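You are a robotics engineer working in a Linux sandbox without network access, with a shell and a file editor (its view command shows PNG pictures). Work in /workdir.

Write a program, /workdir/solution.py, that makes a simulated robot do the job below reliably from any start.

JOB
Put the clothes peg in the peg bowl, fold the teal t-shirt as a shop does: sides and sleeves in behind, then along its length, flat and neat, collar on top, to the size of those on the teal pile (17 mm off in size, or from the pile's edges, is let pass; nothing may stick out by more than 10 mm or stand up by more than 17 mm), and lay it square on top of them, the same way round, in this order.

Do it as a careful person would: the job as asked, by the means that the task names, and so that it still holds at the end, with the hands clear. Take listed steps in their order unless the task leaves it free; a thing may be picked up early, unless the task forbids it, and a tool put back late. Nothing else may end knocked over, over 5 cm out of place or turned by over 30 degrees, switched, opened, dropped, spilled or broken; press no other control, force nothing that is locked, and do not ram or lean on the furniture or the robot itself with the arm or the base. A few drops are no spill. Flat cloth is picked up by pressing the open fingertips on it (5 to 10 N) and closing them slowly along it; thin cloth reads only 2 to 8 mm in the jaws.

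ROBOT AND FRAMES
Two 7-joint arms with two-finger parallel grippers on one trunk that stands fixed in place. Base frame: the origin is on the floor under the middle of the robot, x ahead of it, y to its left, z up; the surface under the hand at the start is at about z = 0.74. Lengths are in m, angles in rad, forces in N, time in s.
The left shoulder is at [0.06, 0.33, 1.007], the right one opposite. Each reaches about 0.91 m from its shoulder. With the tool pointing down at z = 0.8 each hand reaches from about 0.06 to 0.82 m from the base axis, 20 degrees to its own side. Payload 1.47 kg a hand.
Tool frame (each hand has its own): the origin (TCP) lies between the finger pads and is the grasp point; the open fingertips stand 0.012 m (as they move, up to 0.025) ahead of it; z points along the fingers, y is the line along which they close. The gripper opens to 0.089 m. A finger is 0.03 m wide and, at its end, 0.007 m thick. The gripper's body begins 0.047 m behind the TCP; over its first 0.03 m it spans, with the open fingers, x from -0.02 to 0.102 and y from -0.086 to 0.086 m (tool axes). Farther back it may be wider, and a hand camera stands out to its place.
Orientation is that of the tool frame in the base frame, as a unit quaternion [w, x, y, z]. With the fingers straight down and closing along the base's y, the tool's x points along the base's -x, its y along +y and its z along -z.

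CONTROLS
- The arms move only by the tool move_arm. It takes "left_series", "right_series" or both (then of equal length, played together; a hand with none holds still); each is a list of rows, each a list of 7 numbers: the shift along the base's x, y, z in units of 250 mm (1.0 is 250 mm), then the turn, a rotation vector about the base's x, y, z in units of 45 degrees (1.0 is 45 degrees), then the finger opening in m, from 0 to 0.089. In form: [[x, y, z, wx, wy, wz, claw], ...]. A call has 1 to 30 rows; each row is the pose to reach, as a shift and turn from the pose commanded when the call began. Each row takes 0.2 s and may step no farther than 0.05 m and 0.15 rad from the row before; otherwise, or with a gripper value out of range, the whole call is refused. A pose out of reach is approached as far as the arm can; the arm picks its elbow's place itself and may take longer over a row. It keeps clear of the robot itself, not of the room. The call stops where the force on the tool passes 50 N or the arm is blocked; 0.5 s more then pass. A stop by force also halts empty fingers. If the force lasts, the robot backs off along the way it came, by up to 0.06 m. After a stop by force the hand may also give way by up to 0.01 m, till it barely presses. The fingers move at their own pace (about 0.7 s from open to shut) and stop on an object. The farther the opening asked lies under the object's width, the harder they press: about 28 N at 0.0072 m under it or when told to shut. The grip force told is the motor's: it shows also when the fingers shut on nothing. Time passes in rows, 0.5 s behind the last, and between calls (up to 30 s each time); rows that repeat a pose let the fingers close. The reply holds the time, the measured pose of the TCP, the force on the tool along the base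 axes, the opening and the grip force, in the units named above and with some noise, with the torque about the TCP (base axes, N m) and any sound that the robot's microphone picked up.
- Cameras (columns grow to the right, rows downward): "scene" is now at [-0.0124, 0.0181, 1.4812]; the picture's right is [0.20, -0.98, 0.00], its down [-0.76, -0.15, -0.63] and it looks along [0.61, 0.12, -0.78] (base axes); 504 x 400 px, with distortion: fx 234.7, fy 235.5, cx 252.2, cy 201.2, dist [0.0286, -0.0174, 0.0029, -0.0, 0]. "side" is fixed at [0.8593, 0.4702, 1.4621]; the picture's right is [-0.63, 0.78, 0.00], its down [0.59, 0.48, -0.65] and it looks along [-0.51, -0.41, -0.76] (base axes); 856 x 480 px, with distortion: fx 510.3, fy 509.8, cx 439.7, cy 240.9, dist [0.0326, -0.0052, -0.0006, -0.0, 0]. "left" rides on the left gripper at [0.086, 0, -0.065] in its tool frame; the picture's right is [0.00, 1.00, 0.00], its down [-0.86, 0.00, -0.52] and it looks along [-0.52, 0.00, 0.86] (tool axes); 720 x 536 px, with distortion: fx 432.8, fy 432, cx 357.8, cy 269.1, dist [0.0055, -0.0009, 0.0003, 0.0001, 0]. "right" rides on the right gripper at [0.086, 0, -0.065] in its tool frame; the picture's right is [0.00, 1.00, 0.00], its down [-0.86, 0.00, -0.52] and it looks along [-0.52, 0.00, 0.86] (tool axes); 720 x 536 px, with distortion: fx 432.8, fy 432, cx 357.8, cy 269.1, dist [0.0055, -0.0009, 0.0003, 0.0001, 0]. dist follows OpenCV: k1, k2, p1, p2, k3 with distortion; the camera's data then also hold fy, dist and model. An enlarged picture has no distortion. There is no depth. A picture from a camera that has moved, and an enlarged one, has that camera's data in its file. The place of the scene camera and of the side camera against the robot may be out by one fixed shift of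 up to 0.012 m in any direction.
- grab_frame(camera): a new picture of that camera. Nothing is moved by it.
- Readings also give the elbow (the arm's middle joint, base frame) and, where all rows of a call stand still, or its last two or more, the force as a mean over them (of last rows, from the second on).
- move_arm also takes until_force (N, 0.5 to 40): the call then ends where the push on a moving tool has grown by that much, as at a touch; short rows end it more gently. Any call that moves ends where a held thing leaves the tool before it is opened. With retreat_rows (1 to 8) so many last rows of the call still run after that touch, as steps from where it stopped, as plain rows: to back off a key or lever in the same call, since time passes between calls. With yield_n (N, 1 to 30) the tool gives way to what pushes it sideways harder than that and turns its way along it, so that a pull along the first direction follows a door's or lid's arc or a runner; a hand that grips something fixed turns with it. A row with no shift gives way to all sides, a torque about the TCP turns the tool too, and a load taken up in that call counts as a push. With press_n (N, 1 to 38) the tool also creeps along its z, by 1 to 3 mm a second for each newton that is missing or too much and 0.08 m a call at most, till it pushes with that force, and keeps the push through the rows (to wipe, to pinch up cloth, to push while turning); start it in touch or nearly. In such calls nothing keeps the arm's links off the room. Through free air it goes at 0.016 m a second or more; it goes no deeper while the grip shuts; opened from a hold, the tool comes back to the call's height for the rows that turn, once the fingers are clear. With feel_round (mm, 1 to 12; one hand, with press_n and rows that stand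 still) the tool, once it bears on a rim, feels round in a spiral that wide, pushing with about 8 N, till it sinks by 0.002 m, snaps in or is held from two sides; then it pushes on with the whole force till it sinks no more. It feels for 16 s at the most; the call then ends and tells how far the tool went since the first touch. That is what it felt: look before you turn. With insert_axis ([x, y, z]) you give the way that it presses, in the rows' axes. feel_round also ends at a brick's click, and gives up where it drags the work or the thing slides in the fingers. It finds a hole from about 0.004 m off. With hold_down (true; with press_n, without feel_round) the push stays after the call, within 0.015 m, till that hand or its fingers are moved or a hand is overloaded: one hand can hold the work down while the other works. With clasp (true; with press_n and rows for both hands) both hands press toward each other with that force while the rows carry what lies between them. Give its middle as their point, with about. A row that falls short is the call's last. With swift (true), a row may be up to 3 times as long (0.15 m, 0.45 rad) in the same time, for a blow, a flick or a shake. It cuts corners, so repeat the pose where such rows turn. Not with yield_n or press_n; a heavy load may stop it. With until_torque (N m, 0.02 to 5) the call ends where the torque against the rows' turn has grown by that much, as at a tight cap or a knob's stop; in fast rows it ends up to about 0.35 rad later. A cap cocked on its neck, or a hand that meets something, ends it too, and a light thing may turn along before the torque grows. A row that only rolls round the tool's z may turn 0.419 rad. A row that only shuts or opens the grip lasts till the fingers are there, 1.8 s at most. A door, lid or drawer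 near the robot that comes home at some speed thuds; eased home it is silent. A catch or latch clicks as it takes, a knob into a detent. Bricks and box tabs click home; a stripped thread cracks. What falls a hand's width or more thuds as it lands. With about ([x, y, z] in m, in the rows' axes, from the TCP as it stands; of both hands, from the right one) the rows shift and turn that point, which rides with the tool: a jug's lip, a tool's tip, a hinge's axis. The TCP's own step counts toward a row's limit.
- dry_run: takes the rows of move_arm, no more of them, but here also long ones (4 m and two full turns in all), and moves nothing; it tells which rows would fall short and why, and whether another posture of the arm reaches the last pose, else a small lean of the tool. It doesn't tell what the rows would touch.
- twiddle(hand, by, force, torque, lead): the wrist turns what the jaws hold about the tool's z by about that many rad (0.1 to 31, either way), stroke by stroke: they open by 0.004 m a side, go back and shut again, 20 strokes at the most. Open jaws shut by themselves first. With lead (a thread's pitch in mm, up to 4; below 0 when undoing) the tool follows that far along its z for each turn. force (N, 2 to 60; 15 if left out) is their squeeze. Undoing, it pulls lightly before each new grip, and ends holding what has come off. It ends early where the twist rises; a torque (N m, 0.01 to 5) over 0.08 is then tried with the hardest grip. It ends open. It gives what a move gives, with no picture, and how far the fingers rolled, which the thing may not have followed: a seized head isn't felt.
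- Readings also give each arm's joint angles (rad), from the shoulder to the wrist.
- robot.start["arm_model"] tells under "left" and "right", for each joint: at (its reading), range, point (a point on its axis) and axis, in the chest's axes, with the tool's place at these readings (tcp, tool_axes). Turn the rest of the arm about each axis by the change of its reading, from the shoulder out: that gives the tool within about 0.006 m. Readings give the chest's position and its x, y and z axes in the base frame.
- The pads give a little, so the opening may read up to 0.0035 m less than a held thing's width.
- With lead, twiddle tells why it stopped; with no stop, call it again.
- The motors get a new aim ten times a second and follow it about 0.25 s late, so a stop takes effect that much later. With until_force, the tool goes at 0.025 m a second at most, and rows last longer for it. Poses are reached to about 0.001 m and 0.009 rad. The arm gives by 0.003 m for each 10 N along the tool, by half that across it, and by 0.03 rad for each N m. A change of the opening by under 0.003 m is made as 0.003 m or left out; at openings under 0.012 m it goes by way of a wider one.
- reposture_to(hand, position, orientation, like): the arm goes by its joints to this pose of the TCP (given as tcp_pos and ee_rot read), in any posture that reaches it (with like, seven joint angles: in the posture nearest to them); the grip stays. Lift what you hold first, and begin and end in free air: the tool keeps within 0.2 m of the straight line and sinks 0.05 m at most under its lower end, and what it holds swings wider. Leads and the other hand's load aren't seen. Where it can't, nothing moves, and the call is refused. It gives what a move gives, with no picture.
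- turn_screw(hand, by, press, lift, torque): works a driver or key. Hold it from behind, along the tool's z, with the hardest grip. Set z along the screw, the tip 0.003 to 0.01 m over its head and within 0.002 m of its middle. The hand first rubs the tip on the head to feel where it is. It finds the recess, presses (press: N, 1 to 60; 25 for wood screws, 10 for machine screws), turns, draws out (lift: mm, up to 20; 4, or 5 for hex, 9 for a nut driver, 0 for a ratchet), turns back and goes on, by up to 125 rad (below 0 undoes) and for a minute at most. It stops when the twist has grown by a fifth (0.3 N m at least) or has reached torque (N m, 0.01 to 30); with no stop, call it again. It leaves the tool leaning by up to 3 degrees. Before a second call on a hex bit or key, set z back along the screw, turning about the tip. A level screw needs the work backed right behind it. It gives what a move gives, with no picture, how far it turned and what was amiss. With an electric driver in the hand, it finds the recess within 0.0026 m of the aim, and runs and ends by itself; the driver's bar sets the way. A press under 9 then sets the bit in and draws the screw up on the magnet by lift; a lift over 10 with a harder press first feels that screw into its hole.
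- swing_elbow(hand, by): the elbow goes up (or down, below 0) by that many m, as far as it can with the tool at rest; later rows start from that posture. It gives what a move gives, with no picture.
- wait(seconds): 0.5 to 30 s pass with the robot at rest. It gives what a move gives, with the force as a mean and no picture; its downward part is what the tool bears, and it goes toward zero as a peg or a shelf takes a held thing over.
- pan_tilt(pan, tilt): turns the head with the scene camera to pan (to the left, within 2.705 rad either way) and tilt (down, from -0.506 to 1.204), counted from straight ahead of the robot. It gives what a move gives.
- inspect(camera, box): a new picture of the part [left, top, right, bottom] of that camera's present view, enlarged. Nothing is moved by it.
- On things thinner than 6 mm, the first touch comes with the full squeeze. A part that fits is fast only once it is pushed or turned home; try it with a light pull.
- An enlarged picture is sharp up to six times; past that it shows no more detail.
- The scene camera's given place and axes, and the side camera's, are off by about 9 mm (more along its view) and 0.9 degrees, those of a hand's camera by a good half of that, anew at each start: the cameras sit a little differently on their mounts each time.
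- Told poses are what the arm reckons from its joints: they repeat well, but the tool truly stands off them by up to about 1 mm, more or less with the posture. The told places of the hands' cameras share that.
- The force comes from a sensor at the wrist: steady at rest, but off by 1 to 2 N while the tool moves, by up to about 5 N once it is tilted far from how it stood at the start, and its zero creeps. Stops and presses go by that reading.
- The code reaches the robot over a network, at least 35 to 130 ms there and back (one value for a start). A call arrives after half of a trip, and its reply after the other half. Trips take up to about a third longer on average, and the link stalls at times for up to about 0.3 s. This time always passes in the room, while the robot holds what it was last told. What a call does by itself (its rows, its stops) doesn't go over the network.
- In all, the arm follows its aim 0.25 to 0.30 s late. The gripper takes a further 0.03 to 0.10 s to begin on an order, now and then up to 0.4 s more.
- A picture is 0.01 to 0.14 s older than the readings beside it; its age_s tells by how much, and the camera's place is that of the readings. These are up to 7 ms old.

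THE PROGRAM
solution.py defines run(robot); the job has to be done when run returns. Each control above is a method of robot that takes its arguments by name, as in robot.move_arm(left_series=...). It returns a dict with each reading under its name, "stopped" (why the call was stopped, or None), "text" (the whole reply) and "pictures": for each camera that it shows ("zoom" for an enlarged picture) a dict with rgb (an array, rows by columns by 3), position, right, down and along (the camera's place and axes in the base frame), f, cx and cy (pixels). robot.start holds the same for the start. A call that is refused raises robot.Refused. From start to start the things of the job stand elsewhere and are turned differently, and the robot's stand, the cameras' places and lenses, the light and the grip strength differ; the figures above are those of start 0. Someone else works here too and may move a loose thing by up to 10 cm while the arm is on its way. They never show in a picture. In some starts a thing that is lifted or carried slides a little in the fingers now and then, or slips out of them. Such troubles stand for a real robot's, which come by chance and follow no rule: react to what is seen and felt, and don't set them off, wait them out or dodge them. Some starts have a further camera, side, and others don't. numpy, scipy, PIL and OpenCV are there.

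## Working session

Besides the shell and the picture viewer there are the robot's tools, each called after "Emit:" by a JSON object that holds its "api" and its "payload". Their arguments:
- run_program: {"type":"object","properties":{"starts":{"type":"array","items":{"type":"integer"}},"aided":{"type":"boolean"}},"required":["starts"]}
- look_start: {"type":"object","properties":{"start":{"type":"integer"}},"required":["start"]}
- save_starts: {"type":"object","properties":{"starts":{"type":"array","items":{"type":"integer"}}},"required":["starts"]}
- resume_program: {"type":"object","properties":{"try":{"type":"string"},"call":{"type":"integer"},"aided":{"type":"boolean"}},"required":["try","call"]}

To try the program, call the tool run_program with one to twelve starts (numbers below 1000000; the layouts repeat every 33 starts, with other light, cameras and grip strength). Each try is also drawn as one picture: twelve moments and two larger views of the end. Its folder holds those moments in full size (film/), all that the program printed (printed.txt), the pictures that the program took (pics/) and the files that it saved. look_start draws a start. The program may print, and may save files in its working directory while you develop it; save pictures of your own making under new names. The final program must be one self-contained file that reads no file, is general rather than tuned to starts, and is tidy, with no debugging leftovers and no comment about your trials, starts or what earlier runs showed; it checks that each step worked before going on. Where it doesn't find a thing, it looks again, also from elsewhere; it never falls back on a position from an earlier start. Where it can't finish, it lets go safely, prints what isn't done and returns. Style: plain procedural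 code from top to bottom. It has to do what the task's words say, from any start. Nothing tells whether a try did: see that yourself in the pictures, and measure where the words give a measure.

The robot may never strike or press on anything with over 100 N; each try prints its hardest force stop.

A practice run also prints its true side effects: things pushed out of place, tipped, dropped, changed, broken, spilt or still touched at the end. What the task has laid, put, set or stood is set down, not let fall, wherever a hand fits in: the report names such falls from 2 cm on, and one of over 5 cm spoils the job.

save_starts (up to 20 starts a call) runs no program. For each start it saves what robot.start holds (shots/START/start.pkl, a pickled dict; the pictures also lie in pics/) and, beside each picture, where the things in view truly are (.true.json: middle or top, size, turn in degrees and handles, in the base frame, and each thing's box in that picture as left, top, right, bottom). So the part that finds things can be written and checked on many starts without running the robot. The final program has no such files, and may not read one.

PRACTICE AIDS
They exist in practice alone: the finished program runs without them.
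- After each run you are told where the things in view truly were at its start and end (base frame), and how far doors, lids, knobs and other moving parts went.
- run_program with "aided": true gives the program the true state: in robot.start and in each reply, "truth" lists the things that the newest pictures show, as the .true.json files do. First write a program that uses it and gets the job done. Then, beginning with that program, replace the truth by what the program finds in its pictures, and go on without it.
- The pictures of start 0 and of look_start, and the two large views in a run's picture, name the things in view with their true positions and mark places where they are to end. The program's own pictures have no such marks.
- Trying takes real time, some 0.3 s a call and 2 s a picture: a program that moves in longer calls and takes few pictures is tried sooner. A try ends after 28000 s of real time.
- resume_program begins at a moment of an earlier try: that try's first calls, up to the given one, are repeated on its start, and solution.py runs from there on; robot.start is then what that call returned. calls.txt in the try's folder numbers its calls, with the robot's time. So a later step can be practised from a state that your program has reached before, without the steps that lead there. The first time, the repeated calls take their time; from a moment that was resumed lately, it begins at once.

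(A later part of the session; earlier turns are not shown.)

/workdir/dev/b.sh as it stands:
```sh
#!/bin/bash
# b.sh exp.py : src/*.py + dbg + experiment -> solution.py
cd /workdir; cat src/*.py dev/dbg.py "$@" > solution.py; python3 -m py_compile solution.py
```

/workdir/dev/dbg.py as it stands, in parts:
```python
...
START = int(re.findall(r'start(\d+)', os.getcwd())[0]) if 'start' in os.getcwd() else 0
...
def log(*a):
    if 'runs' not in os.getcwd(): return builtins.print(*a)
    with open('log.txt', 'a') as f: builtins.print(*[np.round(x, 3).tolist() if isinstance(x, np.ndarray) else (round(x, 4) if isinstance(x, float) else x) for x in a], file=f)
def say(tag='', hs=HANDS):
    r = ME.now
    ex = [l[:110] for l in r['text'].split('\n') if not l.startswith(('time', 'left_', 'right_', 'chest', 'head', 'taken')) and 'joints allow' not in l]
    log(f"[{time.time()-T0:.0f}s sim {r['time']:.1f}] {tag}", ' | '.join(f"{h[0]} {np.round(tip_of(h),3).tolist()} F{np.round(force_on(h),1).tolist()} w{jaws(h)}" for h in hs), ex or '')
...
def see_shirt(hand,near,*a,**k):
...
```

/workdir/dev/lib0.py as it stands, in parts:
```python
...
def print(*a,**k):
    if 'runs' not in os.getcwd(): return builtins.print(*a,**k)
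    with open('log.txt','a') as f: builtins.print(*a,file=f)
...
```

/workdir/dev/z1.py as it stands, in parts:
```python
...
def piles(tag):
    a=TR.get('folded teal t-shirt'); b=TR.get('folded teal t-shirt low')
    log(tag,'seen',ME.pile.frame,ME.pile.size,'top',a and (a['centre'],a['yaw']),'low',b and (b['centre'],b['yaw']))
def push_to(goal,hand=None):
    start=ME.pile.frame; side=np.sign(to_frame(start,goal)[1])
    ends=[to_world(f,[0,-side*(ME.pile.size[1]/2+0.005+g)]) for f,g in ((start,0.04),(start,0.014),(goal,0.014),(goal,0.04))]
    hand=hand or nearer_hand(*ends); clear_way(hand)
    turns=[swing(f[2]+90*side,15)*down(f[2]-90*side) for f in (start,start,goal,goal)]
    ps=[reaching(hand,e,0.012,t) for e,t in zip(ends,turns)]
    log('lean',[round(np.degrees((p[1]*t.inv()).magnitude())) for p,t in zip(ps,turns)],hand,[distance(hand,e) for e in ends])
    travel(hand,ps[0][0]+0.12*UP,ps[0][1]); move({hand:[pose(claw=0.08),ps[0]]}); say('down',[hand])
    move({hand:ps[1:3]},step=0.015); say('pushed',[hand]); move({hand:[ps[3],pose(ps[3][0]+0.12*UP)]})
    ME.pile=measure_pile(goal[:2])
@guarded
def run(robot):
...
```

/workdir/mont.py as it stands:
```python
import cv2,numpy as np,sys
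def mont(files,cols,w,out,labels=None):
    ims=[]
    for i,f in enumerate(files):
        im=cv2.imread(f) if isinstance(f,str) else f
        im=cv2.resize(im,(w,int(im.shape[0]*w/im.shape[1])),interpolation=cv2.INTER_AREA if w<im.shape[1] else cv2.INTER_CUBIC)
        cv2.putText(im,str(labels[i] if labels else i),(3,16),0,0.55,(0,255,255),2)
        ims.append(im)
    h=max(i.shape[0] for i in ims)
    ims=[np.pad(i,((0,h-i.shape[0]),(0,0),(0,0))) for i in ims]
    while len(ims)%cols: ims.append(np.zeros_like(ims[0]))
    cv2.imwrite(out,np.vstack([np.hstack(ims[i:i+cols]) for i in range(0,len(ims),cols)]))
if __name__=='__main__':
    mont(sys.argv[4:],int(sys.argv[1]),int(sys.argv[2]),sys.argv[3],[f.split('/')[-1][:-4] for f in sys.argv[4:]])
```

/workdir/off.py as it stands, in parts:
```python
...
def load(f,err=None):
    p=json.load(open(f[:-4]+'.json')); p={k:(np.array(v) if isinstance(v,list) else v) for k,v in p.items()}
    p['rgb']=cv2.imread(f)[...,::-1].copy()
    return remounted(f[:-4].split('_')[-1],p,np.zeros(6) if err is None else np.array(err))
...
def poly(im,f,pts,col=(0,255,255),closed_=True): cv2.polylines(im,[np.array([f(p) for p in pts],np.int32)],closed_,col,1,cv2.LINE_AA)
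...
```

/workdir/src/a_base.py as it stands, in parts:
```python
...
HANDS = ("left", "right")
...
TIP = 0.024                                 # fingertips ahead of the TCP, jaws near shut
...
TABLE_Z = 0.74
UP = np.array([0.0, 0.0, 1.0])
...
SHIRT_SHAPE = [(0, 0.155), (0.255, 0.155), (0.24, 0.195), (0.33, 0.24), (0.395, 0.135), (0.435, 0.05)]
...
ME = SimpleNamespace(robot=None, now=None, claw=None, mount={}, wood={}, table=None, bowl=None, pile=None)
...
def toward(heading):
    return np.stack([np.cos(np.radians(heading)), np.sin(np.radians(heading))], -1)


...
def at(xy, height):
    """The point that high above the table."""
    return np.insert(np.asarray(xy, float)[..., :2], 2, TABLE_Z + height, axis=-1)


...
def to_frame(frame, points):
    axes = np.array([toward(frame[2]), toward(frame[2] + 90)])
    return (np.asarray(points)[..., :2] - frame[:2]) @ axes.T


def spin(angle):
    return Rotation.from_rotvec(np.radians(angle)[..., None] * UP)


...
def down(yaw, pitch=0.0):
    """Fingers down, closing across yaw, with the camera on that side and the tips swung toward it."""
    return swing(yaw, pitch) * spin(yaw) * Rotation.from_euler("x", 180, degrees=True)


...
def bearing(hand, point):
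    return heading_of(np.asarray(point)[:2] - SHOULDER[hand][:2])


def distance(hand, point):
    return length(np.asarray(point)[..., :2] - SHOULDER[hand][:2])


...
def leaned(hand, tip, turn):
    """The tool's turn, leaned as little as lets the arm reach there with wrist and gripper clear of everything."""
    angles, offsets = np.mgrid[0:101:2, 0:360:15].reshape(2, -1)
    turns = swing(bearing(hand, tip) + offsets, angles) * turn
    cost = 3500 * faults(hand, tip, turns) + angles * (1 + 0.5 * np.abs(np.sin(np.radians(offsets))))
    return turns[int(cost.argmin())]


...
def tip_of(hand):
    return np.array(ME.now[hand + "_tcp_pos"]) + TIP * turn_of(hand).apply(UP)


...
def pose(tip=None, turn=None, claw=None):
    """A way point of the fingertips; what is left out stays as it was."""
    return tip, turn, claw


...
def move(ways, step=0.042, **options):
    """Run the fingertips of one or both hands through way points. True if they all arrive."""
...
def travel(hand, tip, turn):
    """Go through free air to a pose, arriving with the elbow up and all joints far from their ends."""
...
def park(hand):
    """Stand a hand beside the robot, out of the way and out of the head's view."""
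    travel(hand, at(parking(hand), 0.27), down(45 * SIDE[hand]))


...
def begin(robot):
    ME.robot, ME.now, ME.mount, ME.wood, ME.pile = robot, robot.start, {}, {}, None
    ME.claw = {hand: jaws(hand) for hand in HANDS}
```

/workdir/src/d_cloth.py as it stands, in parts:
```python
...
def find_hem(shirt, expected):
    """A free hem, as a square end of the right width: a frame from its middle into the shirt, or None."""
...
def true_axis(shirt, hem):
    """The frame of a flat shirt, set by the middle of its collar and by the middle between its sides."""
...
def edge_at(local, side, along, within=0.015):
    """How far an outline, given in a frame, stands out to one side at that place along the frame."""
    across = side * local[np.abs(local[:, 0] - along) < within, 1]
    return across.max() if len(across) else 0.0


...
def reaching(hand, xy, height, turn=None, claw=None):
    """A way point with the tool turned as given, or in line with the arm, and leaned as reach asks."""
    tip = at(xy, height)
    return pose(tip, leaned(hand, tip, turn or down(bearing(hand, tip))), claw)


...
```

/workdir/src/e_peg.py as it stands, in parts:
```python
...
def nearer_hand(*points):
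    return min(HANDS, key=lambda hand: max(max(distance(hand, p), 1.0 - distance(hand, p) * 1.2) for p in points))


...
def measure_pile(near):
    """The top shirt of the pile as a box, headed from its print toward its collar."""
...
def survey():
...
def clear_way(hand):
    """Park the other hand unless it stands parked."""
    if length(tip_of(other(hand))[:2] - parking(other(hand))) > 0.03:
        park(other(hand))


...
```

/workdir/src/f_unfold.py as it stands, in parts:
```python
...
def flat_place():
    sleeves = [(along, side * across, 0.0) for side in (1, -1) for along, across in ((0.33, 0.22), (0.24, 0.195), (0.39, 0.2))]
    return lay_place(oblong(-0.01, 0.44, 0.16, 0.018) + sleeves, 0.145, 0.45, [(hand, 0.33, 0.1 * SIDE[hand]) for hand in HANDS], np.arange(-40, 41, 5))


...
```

Emit:
{"api": "run_program", "payload": {"starts": [1,25,15,20,16,5], "aided": true}}

```text
start 1: the program ran to its end; ended at 86 s after 48 calls; force stops 0; side effects: smock pile was pushed out of place; picture: runs/056_start1/film.png
truly, at the start (base frame, m): clothes peg middle [0.424, -0.166, 0.746], turned -18.0 degrees; peg bowl middle [0.454, -0.592, 0.763], turned -89.0 degrees; teal t-shirt middle [0.648, -0.133, 0.766], its own corners (two of the hem, then the upper outer ends) [[0.666, -0.137, 0.741], [0.626, -0.084, 0.741], [0.6, -0.051, 0.745], [0.722, -0.198, 0.741]], the middle of its top edge [0.634, -0.019, 0.741], 24% lying open
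truly, at the end (base frame, m): clothes peg middle [0.424, -0.166, 0.746], turned -18.0 degrees; peg bowl middle [0.454, -0.592, 0.763], turned -89.0 degrees; teal t-shirt middle [0.65, -0.13, 0.764], its own corners (two of the hem, then the upper outer ends) [[0.667, -0.137, 0.741], [0.626, -0.084, 0.741], [0.599, -0.051, 0.745], [0.725, -0.198, 0.741]], the middle of its top edge [0.633, -0.018, 0.741], 24% lying open

start 25: the program ran to its end; ended at 75 s after 44 calls; force stops 0; side effects: none; picture: runs/056_start25/film.png
truly, at the start (base frame, m): clothes peg middle [0.476, -0.195, 0.746], turned -96.0 degrees; peg bowl middle [0.387, -0.428, 0.763], turned 103.0 degrees; teal t-shirt middle [0.549, 0.022, 0.766], its own corners (two of the hem, then the upper outer ends) [[0.564, 0.011, 0.741], [0.546, 0.075, 0.741], [0.534, 0.116, 0.745], [0.594, -0.066, 0.741]], the middle of its top edge [0.577, 0.133, 0.741], 24% lying open
truly, at the end (base frame, m): clothes peg middle [0.476, -0.195, 0.746], turned -96.0 degrees; peg bowl middle [0.387, -0.428, 0.763], turned 103.0 degrees; teal t-shirt middle [0.549, 0.022, 0.766], its own corners (two of the hem, then the upper outer ends) [[0.564, 0.011, 0.741], [0.546, 0.075, 0.741], [0.534, 0.116, 0.745], [0.594, -0.066, 0.741]], the middle of its top edge [0.577, 0.133, 0.741], 24% lying open

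start 15: the program ran to its end; ended at 78 s after 44 calls; force stops 0; side effects: none; picture: runs/056_start15/film.png
truly, at the start (base frame, m): clothes peg middle [0.453, -0.193, 0.746], turned 74.0 degrees; peg bowl middle [0.423, -0.37, 0.763], turned 65.0 degrees; teal t-shirt middle [0.605, 0.035, 0.766], its own corners (two of the hem, then the upper outer ends) [[0.619, 0.022, 0.741], [0.608, 0.088, 0.741], [0.601, 0.129, 0.745], [0.639, -0.058, 0.741]], the middle of its top edge [0.647, 0.142, 0.741], 24% lying open
truly, at the end (base frame, m): clothes peg middle [0.453, -0.193, 0.746], turned 74.0 degrees; peg bowl middle [0.423, -0.37, 0.763], turned 65.0 degrees; teal t-shirt middle [0.605, 0.034, 0.764], its own corners (two of the hem, then the upper outer ends) [[0.619, 0.022, 0.741], [0.608, 0.088, 0.741], [0.601, 0.129, 0.745], [0.634, -0.063, 0.741]], the middle of its top edge [0.647, 0.141, 0.741], 25% lying open

start 20: the program ran to its end; ended at 76 s after 53 calls; force stops 0; side effects: none; picture: runs/056_start20/film.png
truly, at the start (base frame, m): clothes peg middle [0.509, 0.198, 0.746], turned -177.0 degrees; peg bowl middle [0.498, -0.03, 0.763], turned 81.0 degrees; teal t-shirt middle [0.657, 0.331, 0.766], its own corners (two of the hem, then the upper outer ends) [[0.673, 0.321, 0.741], [0.65, 0.384, 0.741], [0.635, 0.424, 0.745], [0.709, 0.247, 0.741]], the middle of its top edge [0.678, 0.444, 0.741], 24% lying open
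truly, at the end (base frame, m): clothes peg middle [0.509, 0.198, 0.746], turned -177.0 degrees; peg bowl middle [0.498, -0.03, 0.763], turned 81.0 degrees; teal t-shirt middle [0.657, 0.331, 0.766], its own corners (two of the hem, then the upper outer ends) [[0.673, 0.321, 0.741], [0.65, 0.384, 0.741], [0.635, 0.424, 0.745], [0.709, 0.247, 0.741]], the middle of its top edge [0.678, 0.444, 0.741], 24% lying open; folded teal t-shirt middle [0.777, -0.013, 0.771], turned -107.0 degrees; folded teal t-shirt middle [0.787, -0.057, 0.75], turned -110.0 degrees

start 16: the program ran to its end; ended at 79 s after 48 calls; force stops 0; side effects: none; picture: runs/056_start16/film.png
truly, at the start (base frame, m): clothes peg middle [0.594, 0.16, 0.746], turned 130.0 degrees; peg bowl middle [0.456, 0.038, 0.763], turned -96.0 degrees; teal t-shirt middle [0.628, 0.398, 0.766], its own corners (two of the hem, then the upper outer ends) [[0.646, 0.393, 0.741], [0.609, 0.448, 0.741], [0.585, 0.483, 0.745], [0.698, 0.328, 0.741]], the middle of its top edge [0.622, 0.513, 0.741], 24% lying open; folded teal t-shirt middle [0.79, 0.01, 0.771], turned -75.0 degrees
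truly, at the end (base frame, m): clothes peg middle [0.594, 0.16, 0.746], turned 130.0 degrees; peg bowl middle [0.456, 0.038, 0.763], turned -96.0 degrees; teal t-shirt middle [0.628, 0.398, 0.766], its own corners (two of the hem, then the upper outer ends) [[0.646, 0.393, 0.741], [0.609, 0.448, 0.741], [0.585, 0.483, 0.745], [0.698, 0.328, 0.741]], the middle of its top edge [0.622, 0.513, 0.741], 24% lying open; tool pack middle [0.51, -0.775, 0.752], turned -2.0 degrees

start 5: the program ran to its end; ended at 76 s after 48 calls; force stops 0; side effects: none; picture: runs/056_start5/film.png
truly, at the start (base frame, m): clothes peg middle [0.521, 0.153, 0.746], turned 12.0 degrees; peg bowl middle [0.429, -0.04, 0.763], turned -130.0 degrees; teal t-shirt middle [0.593, 0.381, 0.766], its own corners (two of the hem, then the upper outer ends) [[0.608, 0.37, 0.741], [0.59, 0.434, 0.741], [0.578, 0.475, 0.745], [0.639, 0.293, 0.741]], the middle of its top edge [0.621, 0.492, 0.741], 24% lying open
truly, at the end (base frame, m): clothes peg middle [0.521, 0.153, 0.746], turned 12.0 degrees; peg bowl middle [0.429, -0.04, 0.763], turned -130.0 degrees; teal t-shirt middle [0.593, 0.381, 0.766], its own corners (two of the hem, then the upper outer ends) [[0.608, 0.37, 0.741], [0.59, 0.434, 0.741], [0.578, 0.475, 0.745], [0.639, 0.293, 0.741]], the middle of its top edge [0.621, 0.492, 0.741], 24% lying open
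```

```bash
cd /workdir; for s in 1 25 15 20 16 5; do echo == $s; cut -c1-210 runs/056_start$s/log.txt; done
```

```text
== 1
start seen [0.702, -0.538, -13.013] [0.225, 0.187] top ([0.704, -0.539, 0.771], -103.0) low ([0.714, -0.539, 0.75], -106.0)
goal [0.668, -0.139, -13.013]
lean [6, 4, 0, 0] right [np.float64(0.700900662607568), np.float64(0.6940568165016511), np.float64(0.5878799205842463), np.float64(0.5791094022708678)]
[38s sim 48.3] down r [0.673, -0.673, 0.754] F[0.7, 0.2, 1.2] w0.08 
[55s sim 54.7] pushed r [0.641, -0.248, 0.751] F[0.3, -1.7, 3.2] w0.08 
there seen [0.776, -0.257, -63.416] [0.252, 0.192] top ([0.782, -0.253, 0.768], -154.0) low ([0.717, -0.346, 0.75], -143.0)
lean [54, 46, 0, 0] right [np.float64(0.8525533841881503), np.float64(0.8277763145799576), np.float64(0.6751758718836011), np.float64(0.6778663809126135)]
[68s sim 68.4] down r [0.902, -0.193, 0.753] F[0.5, -0.3, -0.5] w0.08 
[77s sim 73.7] pushed r [0.731, -0.427, 0.757] F[2.1, 1.7, 5.6] w0.0793 
back seen [0.712, -0.491, -7.171] [0.249, 0.199] top ([0.722, -0.496, 0.771], -93.0) low ([0.641, -0.461, 0.75], -144.0)
== 25
start seen [0.695, -0.364, -25.754] [0.218, 0.18] top ([0.695, -0.362, 0.771], -117.0) low ([0.703, -0.358, 0.75], -119.0)
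goal [0.736, -0.147, 4.246]
lean [0, 0, 0, 0] right [np.float64(0.5969546620978163), np.float64(0.602315507507562), np.float64(0.6881942096633054), np.float64(0.6878194760615883)]
[36s sim 47.8] down r [0.637, -0.486, 0.752] F[0.7, -0.1, 1.0] w0.0799 
[42s sim 52.0] pushed r [0.743, -0.257, 0.756] F[-1.7, -4.5, 9.0] w0.0796 
there seen [0.723, -0.159, 8.0] [0.233, 0.216] top ([0.73, -0.159, 0.771], -84.0) low ([0.744, -0.251, 0.75], -103.0)
lean [10, 8, 8, 12] right [np.float64(0.71840698597435), np.float64(0.7105210498368374), np.float64(0.6949426870626737), np.float64(0.7092224965349632)]
[50s sim 62.1] down r [0.702, -0.007, 0.753] F[-0.2, -0.2, -0.6] w0.0799 
[55s sim 66.3] pushed r [0.749, -0.25, 0.754] F[0.0, 2.4, 3.4] w0.0802 
back seen [0.722, -0.352, -18.08] [0.234, 0.197] top ([0.715, -0.353, 0.771], -113.0) low ([0.747, -0.346, 0.75], -107.0)
== 15
start seen [0.756, -0.324, 17.944] [0.22, 0.183] top ([0.757, -0.325, 0.771], -72.0) low ([0.766, -0.315, 0.75], -74.0)
goal [0.658, -0.198, 17.944]
lean [18, 16, 0, 0] right [np.float64(0.7484410733588264), np.float64(0.7367976567669124), np.float64(0.6322320368081086), np.float64(0.6396814512199724)]
[36s sim 48.9] down r [0.798, -0.455, 0.754] F[-0.4, -0.1, 0.1] w0.0799 
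[39s sim 52.4] pushed r [0.693, -0.304, 0.755] F[1.6, -2.5, 7.5] w0.0817 
there seen [0.71, -0.205, 4.334] [0.237, 0.196] top ([0.702, -0.197, 0.771], -87.0) low ([0.732, -0.25, 0.75], -93.0)
lean [4, 2, 0, 0] right [np.float64(0.6931888323365416), np.float64(0.6854410611620145), np.float64(0.670279874954425), np.float64(0.6671956443125775)]
[51s sim 64.7] down r [0.7, -0.062, 0.754] F[-0.3, -0.1, -0.1] w0.0799 
[58s sim 67.5] pushed r [0.719, -0.214, 0.753] F[-1.4, 1.6, 3.9] w0.0814 
back seen [0.741, -0.305, 11.144] [0.226, 0.199] top ([0.742, -0.313, 0.771], -76.0) low ([0.75, -0.289, 0.75], -88.0)
== 20
start seen [0.783, -0.086, -15.62] [0.228, 0.189] top ([0.785, -0.087, 0.771], -106.0) low ([0.795, -0.086, 0.75], -108.0)
goal [0.767, 0.012, -15.62]
lean [0, 0, 0, 0] right [np.float64(0.6945650686134259), np.float64(0.7058207040297627), np.float64(0.7156415172074581), np.float64(0.7011902373531058)]
[37s sim 49.2] down r [0.746, -0.221, 0.752] F[-0.2, 0.0, 0.0] w0.08 
[39s sim 51.6] pushed r [0.738, -0.096, 0.756] F[0.8, -2.7, 5.6] w0.0808 
REFUSED reposture_to it found no way there; nothing moved
REFUSED reposture_to it found no way there; nothing moved
CRASH File "solution.py", line 1409, in run | File "solution.py", line 1452, in run | File "solution.py", line 1440, in push_to | File "solution.py", line 849, in measure_pile | <run_path>.Unfinished: the pile 
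== 16
start seen [0.788, 0.009, 14.519] [0.218, 0.181] top ([0.79, 0.01, 0.771], -75.0) low ([0.8, 0.022, 0.75], -78.0)
slid light seen [0.788, 0.009, 14.261] [0.218, 0.181] top ([0.79, 0.01, 0.771], -75.0) low ([0.8, 0.022, 0.75], -78.0)
[47s sim 65.4] press l [0.748, 0.009, 0.783] F[-0.1, 0.0, -0.1] w0.0601 ['stopped in row 3 (left hand): the force on the tool changed by as much as was asked; the commanded pose now li']
[50s sim 67.3] drawn l [0.698, 0.009, 0.784] F[0.3, 0.0, 0.2] w0.0601 
slid 6N seen [0.78, 0.009, 14.456] [0.219, 0.181] top ([0.782, 0.01, 0.771], -75.0) low ([0.793, 0.022, 0.75], -78.0)
== 5
start seen [0.737, -0.067, -6.139] [0.217, 0.179] top ([0.738, -0.067, 0.771], -96.0) low ([0.748, -0.069, 0.75], -99.0)
slid light seen [0.736, -0.067, -5.867] [0.217, 0.18] top ([0.737, -0.067, 0.771], -96.0) low ([0.747, -0.069, 0.75], -98.0)
[48s sim 65.1] press r [0.697, -0.066, 0.777] F[-0.4, -0.5, 0.8] w0.06 ['stopped in row 4 (right hand): the force on the tool changed by as much as was asked; the commanded pose now l']
[51s sim 66.9] drawn r [0.646, -0.066, 0.778] F[1.3, 0.0, 1.7] w0.06 
slid 6N seen [0.72, -0.066, -5.403] [0.217, 0.181] top ([0.72, -0.066, 0.771], -95.0) low ([0.732, -0.068, 0.75], -98.0)
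```

```bash
cd /workdir; python3 - <<'E'
s=open('dev/z1.py').read()
s=s.replace("reaching(hand,e,0.012,t)","reaching(hand,e,-0.005,t)")
a=s.index("@guarded")
s=s[:a]+'''def drag(goal,force):
    start=ME.pile.frame; h=nearer_hand(start[:2],goal[:2]); clear_way(h); ang=goal[2]-start[2]
    far=max(start,goal,key=lambda f:distance(h,f)); t=leaned(h,at(far,0.04),down(bearing(h,far)))
    travel(h,at(start,0.15),t); move({h:[pose(at(start,0.06),t,0.085)]}); move({h:[pose(at(start,0.0))]},step=0.01,until_force=3); say('touch',[h])
    z=tip_of(h)[2]-TABLE_Z
    move({h:[pose(at(start,z))]*4+[pose(at(goal,z),spin(np.array(ang))*t)]},step=0.015,press_n=force); say('drawn',[h]); move({h:[pose(tip_of(h)+0.1*UP)]}); ME.pile=measure_pile(goal[:2])
@guarded
def run(robot):
    begin(robot); survey(); piles('start'); home=ME.pile.frame.copy()
    if START in (16,5,49,38):
        goal=home+[-0.08,0,10]; log('goal',goal); drag(goal,5 if START<33 else 10); piles('dragged')
        drag(home,5 if START<33 else 10); piles('back')
    else:
        d,ang,dh={1:(0.2,18,0),25:(0.16,15,20),15:(0.16,20,0),20:(0.1,25,0)}[START%33]
        goal=home+[*(d*toward(home[2]+90+ang)),dh]; log('goal',goal)
        if START<33: push_to(goal)
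        else: drag(goal,7)
        piles('there'); push_to(home); piles('back')
    for h in HANDS: park(h)
'''
open('dev/z1.py','w').write(s)
E
dev/b.sh dev/z1.py
```

```text
(no output)
```

Emit:
{"api": "run_program", "payload": {"starts": [1,25,15,34,48,16,38], "aided": true}}

```text
start 1: the program ran to its end; ended at 75 s after 44 calls; force stops 0; side effects: none; picture: runs/057_start1/film.png
truly, at the start (base frame, m): clothes peg middle [0.424, -0.166, 0.746], turned -18.0 degrees; peg bowl middle [0.454, -0.592, 0.763], turned -89.0 degrees; teal t-shirt middle [0.648, -0.133, 0.766], its own corners (two of the hem, then the upper outer ends) [[0.666, -0.137, 0.741], [0.626, -0.084, 0.741], [0.6, -0.051, 0.745], [0.722, -0.198, 0.741]], the middle of its top edge [0.634, -0.019, 0.741], 24% lying open
truly, at the end (base frame, m): clothes peg middle [0.424, -0.166, 0.746], turned -18.0 degrees; peg bowl middle [0.454, -0.592, 0.763], turned -89.0 degrees; teal t-shirt middle [0.68, -0.301, 0.761], its own corners (two of the hem, then the upper outer ends) [[0.69, -0.299, 0.741], [0.675, -0.235, 0.741], [0.668, -0.197, 0.748], [0.729, -0.403, 0.742]], the middle of its top edge [0.727, -0.197, 0.747], 26% lying open

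start 25: the program ran to its end; ended at 75 s after 44 calls; force stops 0; side effects: none; picture: runs/057_start25/film.png
truly, at the start (base frame, m): clothes peg middle [0.476, -0.195, 0.746], turned -96.0 degrees; peg bowl middle [0.387, -0.428, 0.763], turned 103.0 degrees; teal t-shirt middle [0.549, 0.022, 0.766], its own corners (two of the hem, then the upper outer ends) [[0.564, 0.011, 0.741], [0.546, 0.075, 0.741], [0.534, 0.116, 0.745], [0.594, -0.066, 0.741]], the middle of its top edge [0.577, 0.133, 0.741], 24% lying open
truly, at the end (base frame, m): clothes peg middle [0.476, -0.195, 0.746], turned -96.0 degrees; peg bowl middle [0.387, -0.428, 0.763], turned 103.0 degrees; teal t-shirt middle [0.549, 0.022, 0.766], its own corners (two of the hem, then the upper outer ends) [[0.564, 0.011, 0.741], [0.546, 0.075, 0.741], [0.534, 0.116, 0.745], [0.594, -0.066, 0.741]], the middle of its top edge [0.577, 0.133, 0.741], 24% lying open

start 15: the program ran to its end; ended at 78 s after 42 calls; force stops 0; side effects: none; picture: runs/057_start15/film.png
truly, at the start (base frame, m): clothes peg middle [0.453, -0.193, 0.746], turned 74.0 degrees; peg bowl middle [0.423, -0.37, 0.763], turned 65.0 degrees; teal t-shirt middle [0.605, 0.035, 0.766], its own corners (two of the hem, then the upper outer ends) [[0.619, 0.022, 0.741], [0.608, 0.088, 0.741], [0.601, 0.129, 0.745], [0.639, -0.058, 0.741]], the middle of its top edge [0.647, 0.142, 0.741], 24% lying open
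truly, at the end (base frame, m): clothes peg middle [0.453, -0.193, 0.746], turned 74.0 degrees; peg bowl middle [0.423, -0.37, 0.763], turned 65.0 degrees; teal t-shirt middle [0.671, -0.109, 0.762], its own corners (two of the hem, then the upper outer ends) [[0.682, -0.109, 0.741], [0.655, -0.049, 0.741], [0.641, -0.011, 0.747], [0.712, -0.206, 0.741]], the middle of its top edge [0.709, 0.002, 0.741], 27% lying open

start 34: the program ran to its end; ended at 71 s after 43 calls; force stops 0; side effects: none; picture: runs/057_start34/film.png
truly, at the start (base frame, m): clothes peg middle [0.424, -0.166, 0.746], turned -18.0 degrees; peg bowl middle [0.454, -0.592, 0.763], turned -89.0 degrees; teal t-shirt middle [0.648, -0.133, 0.766], its own corners (two of the hem, then the upper outer ends) [[0.666, -0.138, 0.741], [0.626, -0.084, 0.741], [0.6, -0.051, 0.745], [0.722, -0.198, 0.741]], the middle of its top edge [0.634, -0.019, 0.741], 24% lying open
truly, at the end (base frame, m): clothes peg middle [0.424, -0.166, 0.746], turned -18.0 degrees; peg bowl middle [0.454, -0.592, 0.763], turned -89.0 degrees; teal t-shirt middle [0.668, -0.312, 0.763], its own corners (two of the hem, then the upper outer ends) [[0.684, -0.314, 0.741], [0.647, -0.26, 0.741], [0.625, -0.225, 0.746], [0.747, -0.371, 0.741]], the middle of its top edge [0.663, -0.193, 0.741], 25% lying open

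start 48: the program ran to its end; ended at 75 s after 43 calls; force stops 0; side effects: none; picture: runs/057_start48/film.png
truly, at the start (base frame, m): clothes peg middle [0.453, -0.193, 0.746], turned 74.0 degrees; peg bowl middle [0.423, -0.37, 0.763], turned 65.0 degrees; teal t-shirt middle [0.605, 0.035, 0.766], its own corners (two of the hem, then the upper outer ends) [[0.619, 0.022, 0.741], [0.608, 0.088, 0.741], [0.601, 0.129, 0.745], [0.639, -0.058, 0.741]], the middle of its top edge [0.647, 0.142, 0.741], 24% lying open; folded teal t-shirt middle [0.757, -0.325, 0.771], turned -72.0 degrees; folded teal t-shirt middle [0.766, -0.315, 0.75], turned -74.0 degrees
truly, at the end (base frame, m): clothes peg middle [0.453, -0.193, 0.746], turned 74.0 degrees; peg bowl middle [0.423, -0.37, 0.763], turned 65.0 degrees; teal t-shirt middle [0.605, 0.034, 0.765], its own corners (two of the hem, then the upper outer ends) [[0.619, 0.022, 0.741], [0.608, 0.088, 0.741], [0.601, 0.129, 0.745], [0.639, -0.058, 0.741]], the middle of its top edge [0.647, 0.141, 0.741], 24% lying open

start 16: the program ran to its end; ended at 74 s after 46 calls; force stops 0; side effects: none; picture: runs/057_start16/film.png
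truly, at the start (base frame, m): clothes peg middle [0.594, 0.16, 0.746], turned 130.0 degrees; peg bowl middle [0.456, 0.038, 0.763], turned -96.0 degrees; teal t-shirt middle [0.628, 0.398, 0.766], its own corners (two of the hem, then the upper outer ends) [[0.646, 0.393, 0.741], [0.609, 0.448, 0.741], [0.585, 0.483, 0.745], [0.698, 0.328, 0.741]], the middle of its top edge [0.622, 0.513, 0.741], 24% lying open; folded teal t-shirt middle [0.79, 0.01, 0.771], turned -75.0 degrees
truly, at the end (base frame, m): clothes peg middle [0.594, 0.16, 0.746], turned 130.0 degrees; peg bowl middle [0.456, 0.038, 0.763], turned -96.0 degrees; teal t-shirt middle [0.628, 0.398, 0.766], its own corners (two of the hem, then the upper outer ends) [[0.646, 0.393, 0.741], [0.609, 0.448, 0.741], [0.585, 0.483, 0.745], [0.698, 0.328, 0.741]], the middle of its top edge [0.622, 0.513, 0.741], 24% lying open; tool pack middle [0.51, -0.775, 0.752], turned -2.0 degrees

start 38: the program ran to its end; ended at 70 s after 46 calls; force stops 0; side effects: none; picture: runs/057_start38/film.png
truly, at the start (base frame, m): clothes peg middle [0.521, 0.153, 0.746], turned 12.0 degrees; peg bowl middle [0.429, -0.04, 0.763], turned -130.0 degrees; teal t-shirt middle [0.593, 0.381, 0.766], its own corners (two of the hem, then the upper outer ends) [[0.608, 0.37, 0.741], [0.59, 0.434, 0.741], [0.578, 0.474, 0.745], [0.639, 0.293, 0.741]], the middle of its top edge [0.621, 0.492, 0.741], 24% lying open; folded teal t-shirt middle [0.738, -0.067, 0.771], turned -96.0 degrees; folded teal t-shirt middle [0.748, -0.07, 0.75], turned -99.0 degrees
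truly, at the end (base frame, m): clothes peg middle [0.521, 0.153, 0.746], turned 12.0 degrees; peg bowl middle [0.429, -0.04, 0.763], turned -130.0 degrees; teal t-shirt middle [0.593, 0.381, 0.766], its own corners (two of the hem, then the upper outer ends) [[0.608, 0.37, 0.741], [0.59, 0.434, 0.741], [0.578, 0.474, 0.745], [0.639, 0.293, 0.741]], the middle of its top edge [0.621, 0.492, 0.741], 24% lying open
```

```bash
cd /workdir; for s in 1 25 15 34 48 16 38; do echo == $s; grep -v lean runs/057_start$s/log.txt | cut -c1-150; done
```

```text
== 1
start seen [0.702, -0.537, -13.155] [0.224, 0.187] top ([0.704, -0.539, 0.771], -103.0) low ([0.714, -0.539, 0.75], -106.0)
goal [0.685, -0.338, -13.155]
[37s sim 49.7] down r [0.671, -0.672, 0.738] F[-0.5, 0.9, 4.8] w0.0808 
[40s sim 53.5] pushed r [0.659, -0.448, 0.733] F[0.0, -2.4, 2.8] w0.0813 
there seen [0.706, -0.354, -11.821] [0.225, 0.186] top ([0.708, -0.354, 0.771], -103.0) low ([0.717, -0.359, 0.75], -104.0)
[48s sim 62.7] down r [0.735, -0.218, 0.738] F[-0.3, 0.2, 5.2] w0.0813 
[65s sim 66.4] pushed r [0.728, -0.426, 0.734] F[0.5, 2.9, 4.7] w0.0793 
back seen [0.693, -0.518, -14.642] [0.227, 0.201] top ([0.692, -0.525, 0.771], -106.0) low ([0.701, -0.531, 0.75], -106.0)
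== 25
start seen [0.695, -0.364, -25.648] [0.218, 0.18] top ([0.695, -0.362, 0.771], -117.0) low ([0.703, -0.358, 0.75], -119.0)
goal [0.725, -0.206, -5.648]
[37s sim 47.2] down r [0.638, -0.485, 0.736] F[1.1, -0.2, 3.1] w0.0799 
[40s sim 50.6] pushed r [0.713, -0.314, 0.734] F[-0.2, -2.9, 3.7] w0.0802 
there seen [0.723, -0.213, -1.324] [0.216, 0.176] top ([0.724, -0.212, 0.771], -93.0) low ([0.732, -0.215, 0.75], -95.0)
[47s sim 61.4] down r [0.727, -0.079, 0.74] F[-2.5, -1.7, 7.0] w0.0813 
[50s sim 64.9] pushed r [0.742, -0.265, 0.732] F[0.0, 2.9, 4.2] w0.0802 
back seen [0.694, -0.359, -25.537] [0.218, 0.179] top ([0.695, -0.358, 0.771], -118.0) low ([0.698, -0.359, 0.75], -120.0)
== 15
start seen [0.755, -0.325, 17.936] [0.22, 0.183] top ([0.757, -0.325, 0.771], -72.0) low ([0.766, -0.315, 0.75], -74.0)
goal [0.657, -0.199, 17.936]
[35s sim 50.7] down r [0.797, -0.456, 0.741] F[-5.4, -0.9, 8.8] w0.0828 
[39s sim 55.3] pushed r [0.692, -0.302, 0.732] F[-0.2, -2.0, 7.0] w0.0857 
[40s sim 56.6] !! move_arm stopped in row 1 (right hand): the held thing left the tool; l [0.221, 0.599, 1.01] F[0.3, 0.2, 0.1] w0.0889 | r [0.694, -0
there seen [0.681, -0.192, 20.799] [0.221, 0.184] top ([0.682, -0.192, 0.771], -70.0) low ([0.692, -0.191, 0.75], -72.0)
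[47s sim 64.2] down r [0.633, -0.064, 0.739] F[-0.9, -0.4, 5.9] w0.0806 
[63s sim 67.6] pushed r [0.721, -0.217, 0.735] F[-0.9, 2.4, 5.0] w0.0814 
back seen [0.74, -0.31, 17.367] [0.222, 0.2] top ([0.742, -0.317, 0.771], -74.0) low ([0.754, -0.314, 0.75], -75.0)
== 34
start seen [0.703, -0.538, -12.634] [0.223, 0.185] top ([0.704, -0.539, 0.771], -103.0) low ([0.713, -0.54, 0.75], -106.0)
goal [0.684, -0.339, -12.634]
[35s sim 46.2] touch r [0.703, -0.538, 0.771] F[-0.3, 0.4, 0.4] w0.0848 ['stopped in row 4 (right hand): the force on the tool changed by as much as w
[40s sim 50.4] drawn r [0.686, -0.341, 0.766] F[1.3, -3.0, 6.9] w0.0863 
[41s sim 51.4] !! move_arm stopped in row 3 (right hand): the held thing left the tool; l [0.22, 0.6, 1.01] F[0.2, -0.2, -0.3] w0.0888 | r [0.684, -0.
there seen [0.686, -0.372, -13.617] [0.223, 0.184] top ([0.688, -0.371, 0.771], -105.0) low ([0.697, -0.373, 0.75], -107.0)
[49s sim 57.9] down r [0.719, -0.238, 0.738] F[-0.8, 0.6, 5.8] w0.0813 
[65s sim 61.2] pushed r [0.727, -0.427, 0.735] F[0.0, 3.0, 4.7] w0.0813 
back seen [0.687, -0.529, -11.676] [0.227, 0.185] top ([0.689, -0.528, 0.771], -103.0) low ([0.698, -0.533, 0.75], -106.0)
== 48
start seen [0.755, -0.326, 18.752] [0.214, 0.177] top ([0.757, -0.325, 0.771], -72.0) low ([0.766, -0.315, 0.75], -74.0)
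goal [0.655, -0.201, 18.752]
[38s sim 50.9] touch r [0.756, -0.325, 0.77] F[-0.7, 0.4, 0.4] w0.0848 ['stopped in row 4 (right hand): the force on the tool changed by as much as wa
[43s sim 54.5] drawn r [0.658, -0.204, 0.765] F[2.0, -2.8, 7.2] w0.0868 
[44s sim 55.6] !! move_arm stopped in row 3 (right hand): the held thing left the tool; l [0.221, 0.599, 1.01] F[-0.1, -0.3, -0.3] w0.0888 | r [0.654,
there seen [0.671, -0.222, 16.947] [0.214, 0.177] top ([0.673, -0.222, 0.771], -73.0) low ([0.683, -0.212, 0.75], -76.0)
[51s sim 62.8] down r [0.632, -0.095, 0.736] F[0.1, 0.0, 3.8] w0.08 
[59s sim 65.8] pushed r [0.72, -0.225, 0.734] F[-1.2, 0.0, 1.6] w0.08 
back seen [0.744, -0.329, 18.627] [0.214, 0.177] top ([0.745, -0.328, 0.771], -72.0) low ([0.756, -0.321, 0.75], -74.0)
== 16
start seen [0.788, 0.009, 14.437] [0.218, 0.181] top ([0.79, 0.01, 0.771], -75.0) low ([0.8, 0.022, 0.75], -78.0)
goal [0.708, 0.009, 24.437]
[37s sim 48.5] touch l [0.788, 0.009, 0.778] F[-0.2, 0.3, -0.2] w0.0848 ['stopped in row 4 (left hand): the force on the tool changed by as much as wa
[40s sim 51.2] drawn l [0.716, 0.006, 0.772] F[2.7, -1.1, 7.9] w0.0861 
dragged seen [0.742, 0.009, 19.381] [0.238, 0.189] top ([0.733, 0.01, 0.771], -70.0) low ([0.784, 0.022, 0.75], -77.0)
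[48s sim 60.8] touch l [0.741, 0.009, 0.778] F[-0.4, 0.0, 0.2] w0.0848 ['stopped in row 3 (left hand): the force on the tool changed by as much as was
[52s sim 63.0] drawn l [0.788, 0.009, 0.777] F[-0.4, 0.2, 1.0] w0.0853 
back seen [0.754, 0.007, 18.914] [0.238, 0.19] top ([0.745, 0.009, 0.771], -70.0) low ([0.795, 0.022, 0.75], -78.0)
== 38
start seen [0.737, -0.065, -4.766] [0.218, 0.181] top ([0.738, -0.067, 0.771], -96.0) low ([0.748, -0.07, 0.75], -99.0)
goal [0.657, -0.065, 5.234]
[34s sim 46.0] touch r [0.737, -0.066, 0.772] F[0.0, 0.0, -0.3] w0.0848 ['stopped in row 4 (right hand): the force on the tool changed by as much as w
[38s sim 49.3] drawn r [0.666, -0.063, 0.766] F[3.9, 0.3, 11.9] w0.0868 
[40s sim 50.5] !! move_arm stopped in row 3 (right hand): the held thing left the tool; l [0.22, 0.6, 1.01] F[0.0, 0.1, 0.0] w0.0889 | r [0.658, -0.06
dragged seen [0.665, -0.067, 3.31] [0.216, 0.182] top ([0.666, -0.067, 0.771], -87.0) low ([0.677, -0.061, 0.75], -90.0)
[45s sim 58.3] touch r [0.664, -0.067, 0.772] F[0.0, -0.2, 0.0] w0.0848 ['stopped in row 4 (right hand): the force on the tool changed by as much as w
[49s sim 60.9] drawn r [0.739, -0.063, 0.767] F[-4.6, 0.0, 7.6] w0.0863 
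[51s sim 61.9] !! move_arm stopped in row 3 (right hand): the held thing left the tool; l [0.22, 0.6, 1.01] F[-0.1, 0.2, 0.1] w0.0889 | r [0.739, -0.0
back seen [0.734, -0.062, -4.148] [0.218, 0.181] top ([0.735, -0.063, 0.771], -95.0) low ([0.745, -0.064, 0.75], -97.0)
```

```bash
cd /workdir
cat > t10.py <<'E'
from off import *
import off,re
def note(*a): pass
off.note=note
out=[]
for d in sorted(glob.glob('runs/054_start*')+glob.glob('runs/055_start*')):
    lg=open(d+'/log.txt').read(); m=re.search(r'spread_shirt t=([\d.]+).*\n\s+T\s+(\[\[.*?\]\]) (\[.*?\])',lg)
    if not m: continue
    t=float(m[1]); own=np.array(eval(m[2])); neck=np.array(eval(m[3]))
    for k,v in pickle.load(open(d+'/lay.pkl','rb')).items(): setattr(ME,k,v)
    calls=[l.split() for l in open(d+'/calls.txt') if l[0].isdigit()]
    fs=[glob.glob(f'{d}/pics/{int(c[0]):03d}_*.png') for c in calls if c[3]=='grab_frame' and t-20<float(c[1])<=t+0.3]
    fs=[f[0] for f in fs if f]; k=max(i for i,f in enumerate(fs) if 'scene' in f); fs=fs[k+1:]
    vs=[load(f,ME.mount.get(f[:-4].split('_')[-1])) for f in fs]; it=iter(vs+[vs[-1]]*4); off.look=lambda *a:next(it)
    sh=see_shirt('left',(own[:2,:2].mean(0)+neck[:2])/2)
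    hem=find_hem(sh,flat_place()[2]); 
    out.append((d[5:],SimpleNamespace(outline=sh.outline,points=sh.points[::7]),hem,own,neck))
pickle.dump(out,open('flats.pkl','wb')); print(len(out))
E
python3 t10.py; cat > t11.py <<'E'
from off import *
import off
off.note=lambda *a:None
ims=[]
for n,sh,hem,own,neck in pickle.load(open('flats.pkl','rb')):
    if hem is None: print(n,'no hem'); continue
    fr=true_axis(sh,hem); e=to_frame(fr,neck); l=to_frame(fr,sh.outline)
    print(n,'neck',np.round(e*1000),'sides',[round(1000*(edge_at(l,1,a)-edge_at(l,-1,a))/2) for a in (0.05,0.12,0.19)],'turn',round(fr[2]-hem[2],1))
    im=np.full((250,270,3),255,np.uint8); f=lambda p:(int(135-p[1]*500),int(235-p[0]*500)); poly(im,f,l,(0,0,0)); poly(im,f,np.array(SHIRT_SHAPE+[(a,-b) for a,b in SHIRT_SHAPE[::-1]]),(0,160,0)); cv2.circle(im,f(e),2,(0,0,255),-1); cv2.putText(im,n,(70,150),0,0.5,(0,0,0),1); ims.append(im)
ims+=[ims[0]*0]*(-len(ims)%6)
cv2.imwrite('v/a.png',np.vstack([np.hstack(ims[i:i+6]) for i in range(0,len(ims),6)]))
E
python3 t11.py
```

```text
Traceback (most recent call last):
  File "/workdir/t10.py", line 13, in <module>
    fs=[f[0] for f in fs if f]; k=max(i for i,f in enumerate(fs) if 'scene' in f); fs=fs[k+1:]
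                                  ~~~^^^^^^^^^^^^^^^^^^^^^^^^^^^^^^^^^^^^^^^^^^^^
ValueError: max() iterable argument is empty
Traceback (most recent call last):
  File "/workdir/t11.py", line 5, in <module>
    for n,sh,hem,own,neck in pickle.load(open('flats.pkl','rb')):
                                         ~~~~^^^^^^^^^^^^^^^^^^
FileNotFoundError: [Errno 2] No such file or directory: 'flats.pkl'
```

View /workdir/v/a.png

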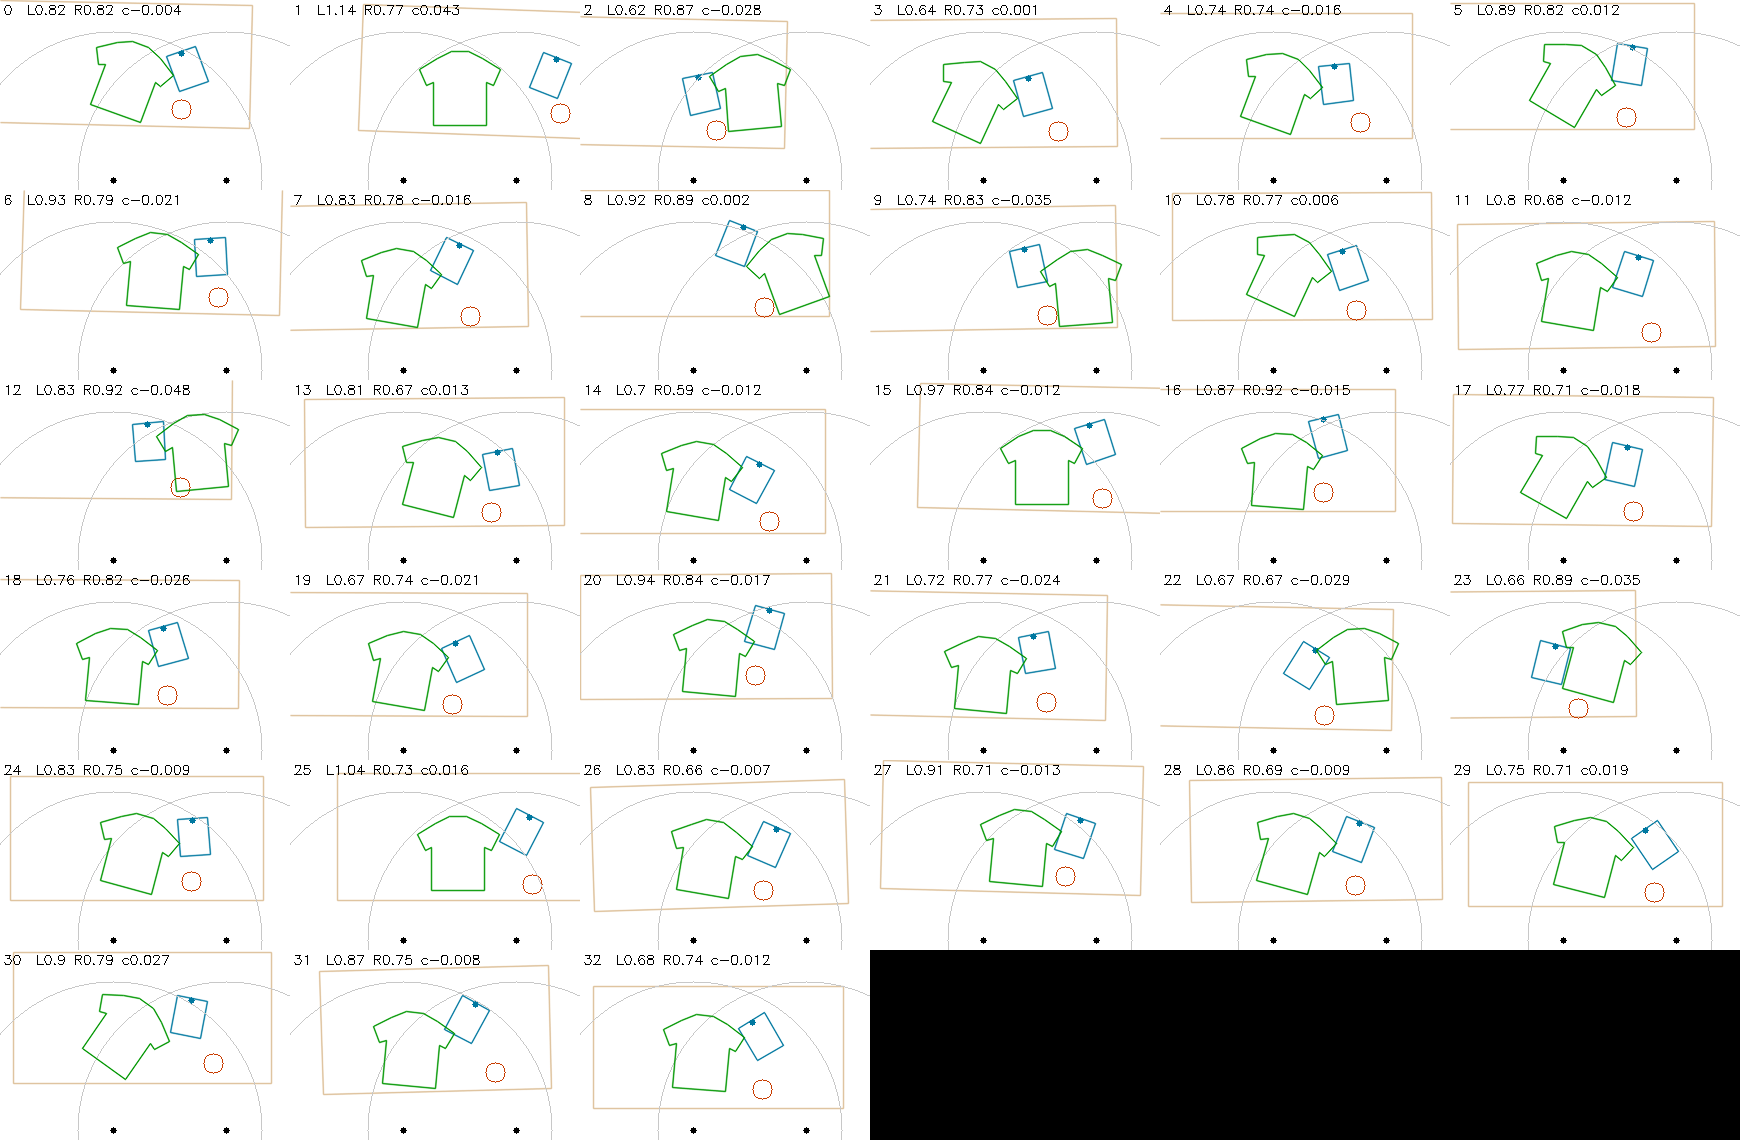

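```bash
cd /workdir; ls runs/055_start93/pics | grep png | tr '\n' ' '; echo; grep grab runs/055_start93/calls.txt | awk '{printf "%s:%s ",$1,$2}'; grep spread_shirt runs/055_start93/log.txt
```

```text
000_left.png 000_right.png 000_scene.png 000_side.png 005_scene.png 008_right.png 011_right.png 013_right.png 016_right.png 021_left.png 023_left.png 026_left.png 028_left.png 032_right.png 034_scene.png 036_right.png 039_right.png 046_right.png 055_right.png 058_scene.png 060_left.png 074_scene.png 077_left.png 111_scene.png 114_left.png 116_left.png 119_left.png 150_scene.png 153_left.png 155_left.png 157_left.png 185_scene.png 188_left.png 190_left.png 200_scene.png 203_left.png 205_left.png 216_left.png 226_left.png 236_left.png 246_left.png 248_left.png 257_left.png 259_left.png 261_left.png 263_left.png 265_left.png 282_left.png 284_left.png 286_left.png 288_left.png 290_left.png 300_left.png 308_left.png 328_right.png 330_right.png 332_right.png 334_right.png 377_right.png 380_right.png 382_right.png 384_right.png 
4:8.8 7:12.5 9:14.8 11:18.1 13:20.6 17:27.1 19:29.2 21:32.4 23:35.1 26:40.0 28:42.3 30:44.8 32:47.4 38:54.9 45:64.0 48:68.2 50:70.0 60:95.7 63:100.1 90:148.9 93:153.1 95:155.7 97:158.0 124:206.1 127:211.1 129:212.8 131:215.8 155:259.6 158:262.9 160:265.1 169:281.2 172:284.9 174:287.1 184:306.5 193:323.6 202:340.8 211:357.8 213:359.0 221:372.0 223:374.3 225:376.3 227:378.4 229:381.1 244:413.0 246:414.5 248:416.4 250:418.6 252:419.8 261:441.2 269:455.4 287:497.8 289:499.5 291:501.6 293:503.4 334:562.5 336:564.2 338:566.3 340:568.2 spread_shirt t=265.1 real=892 
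```

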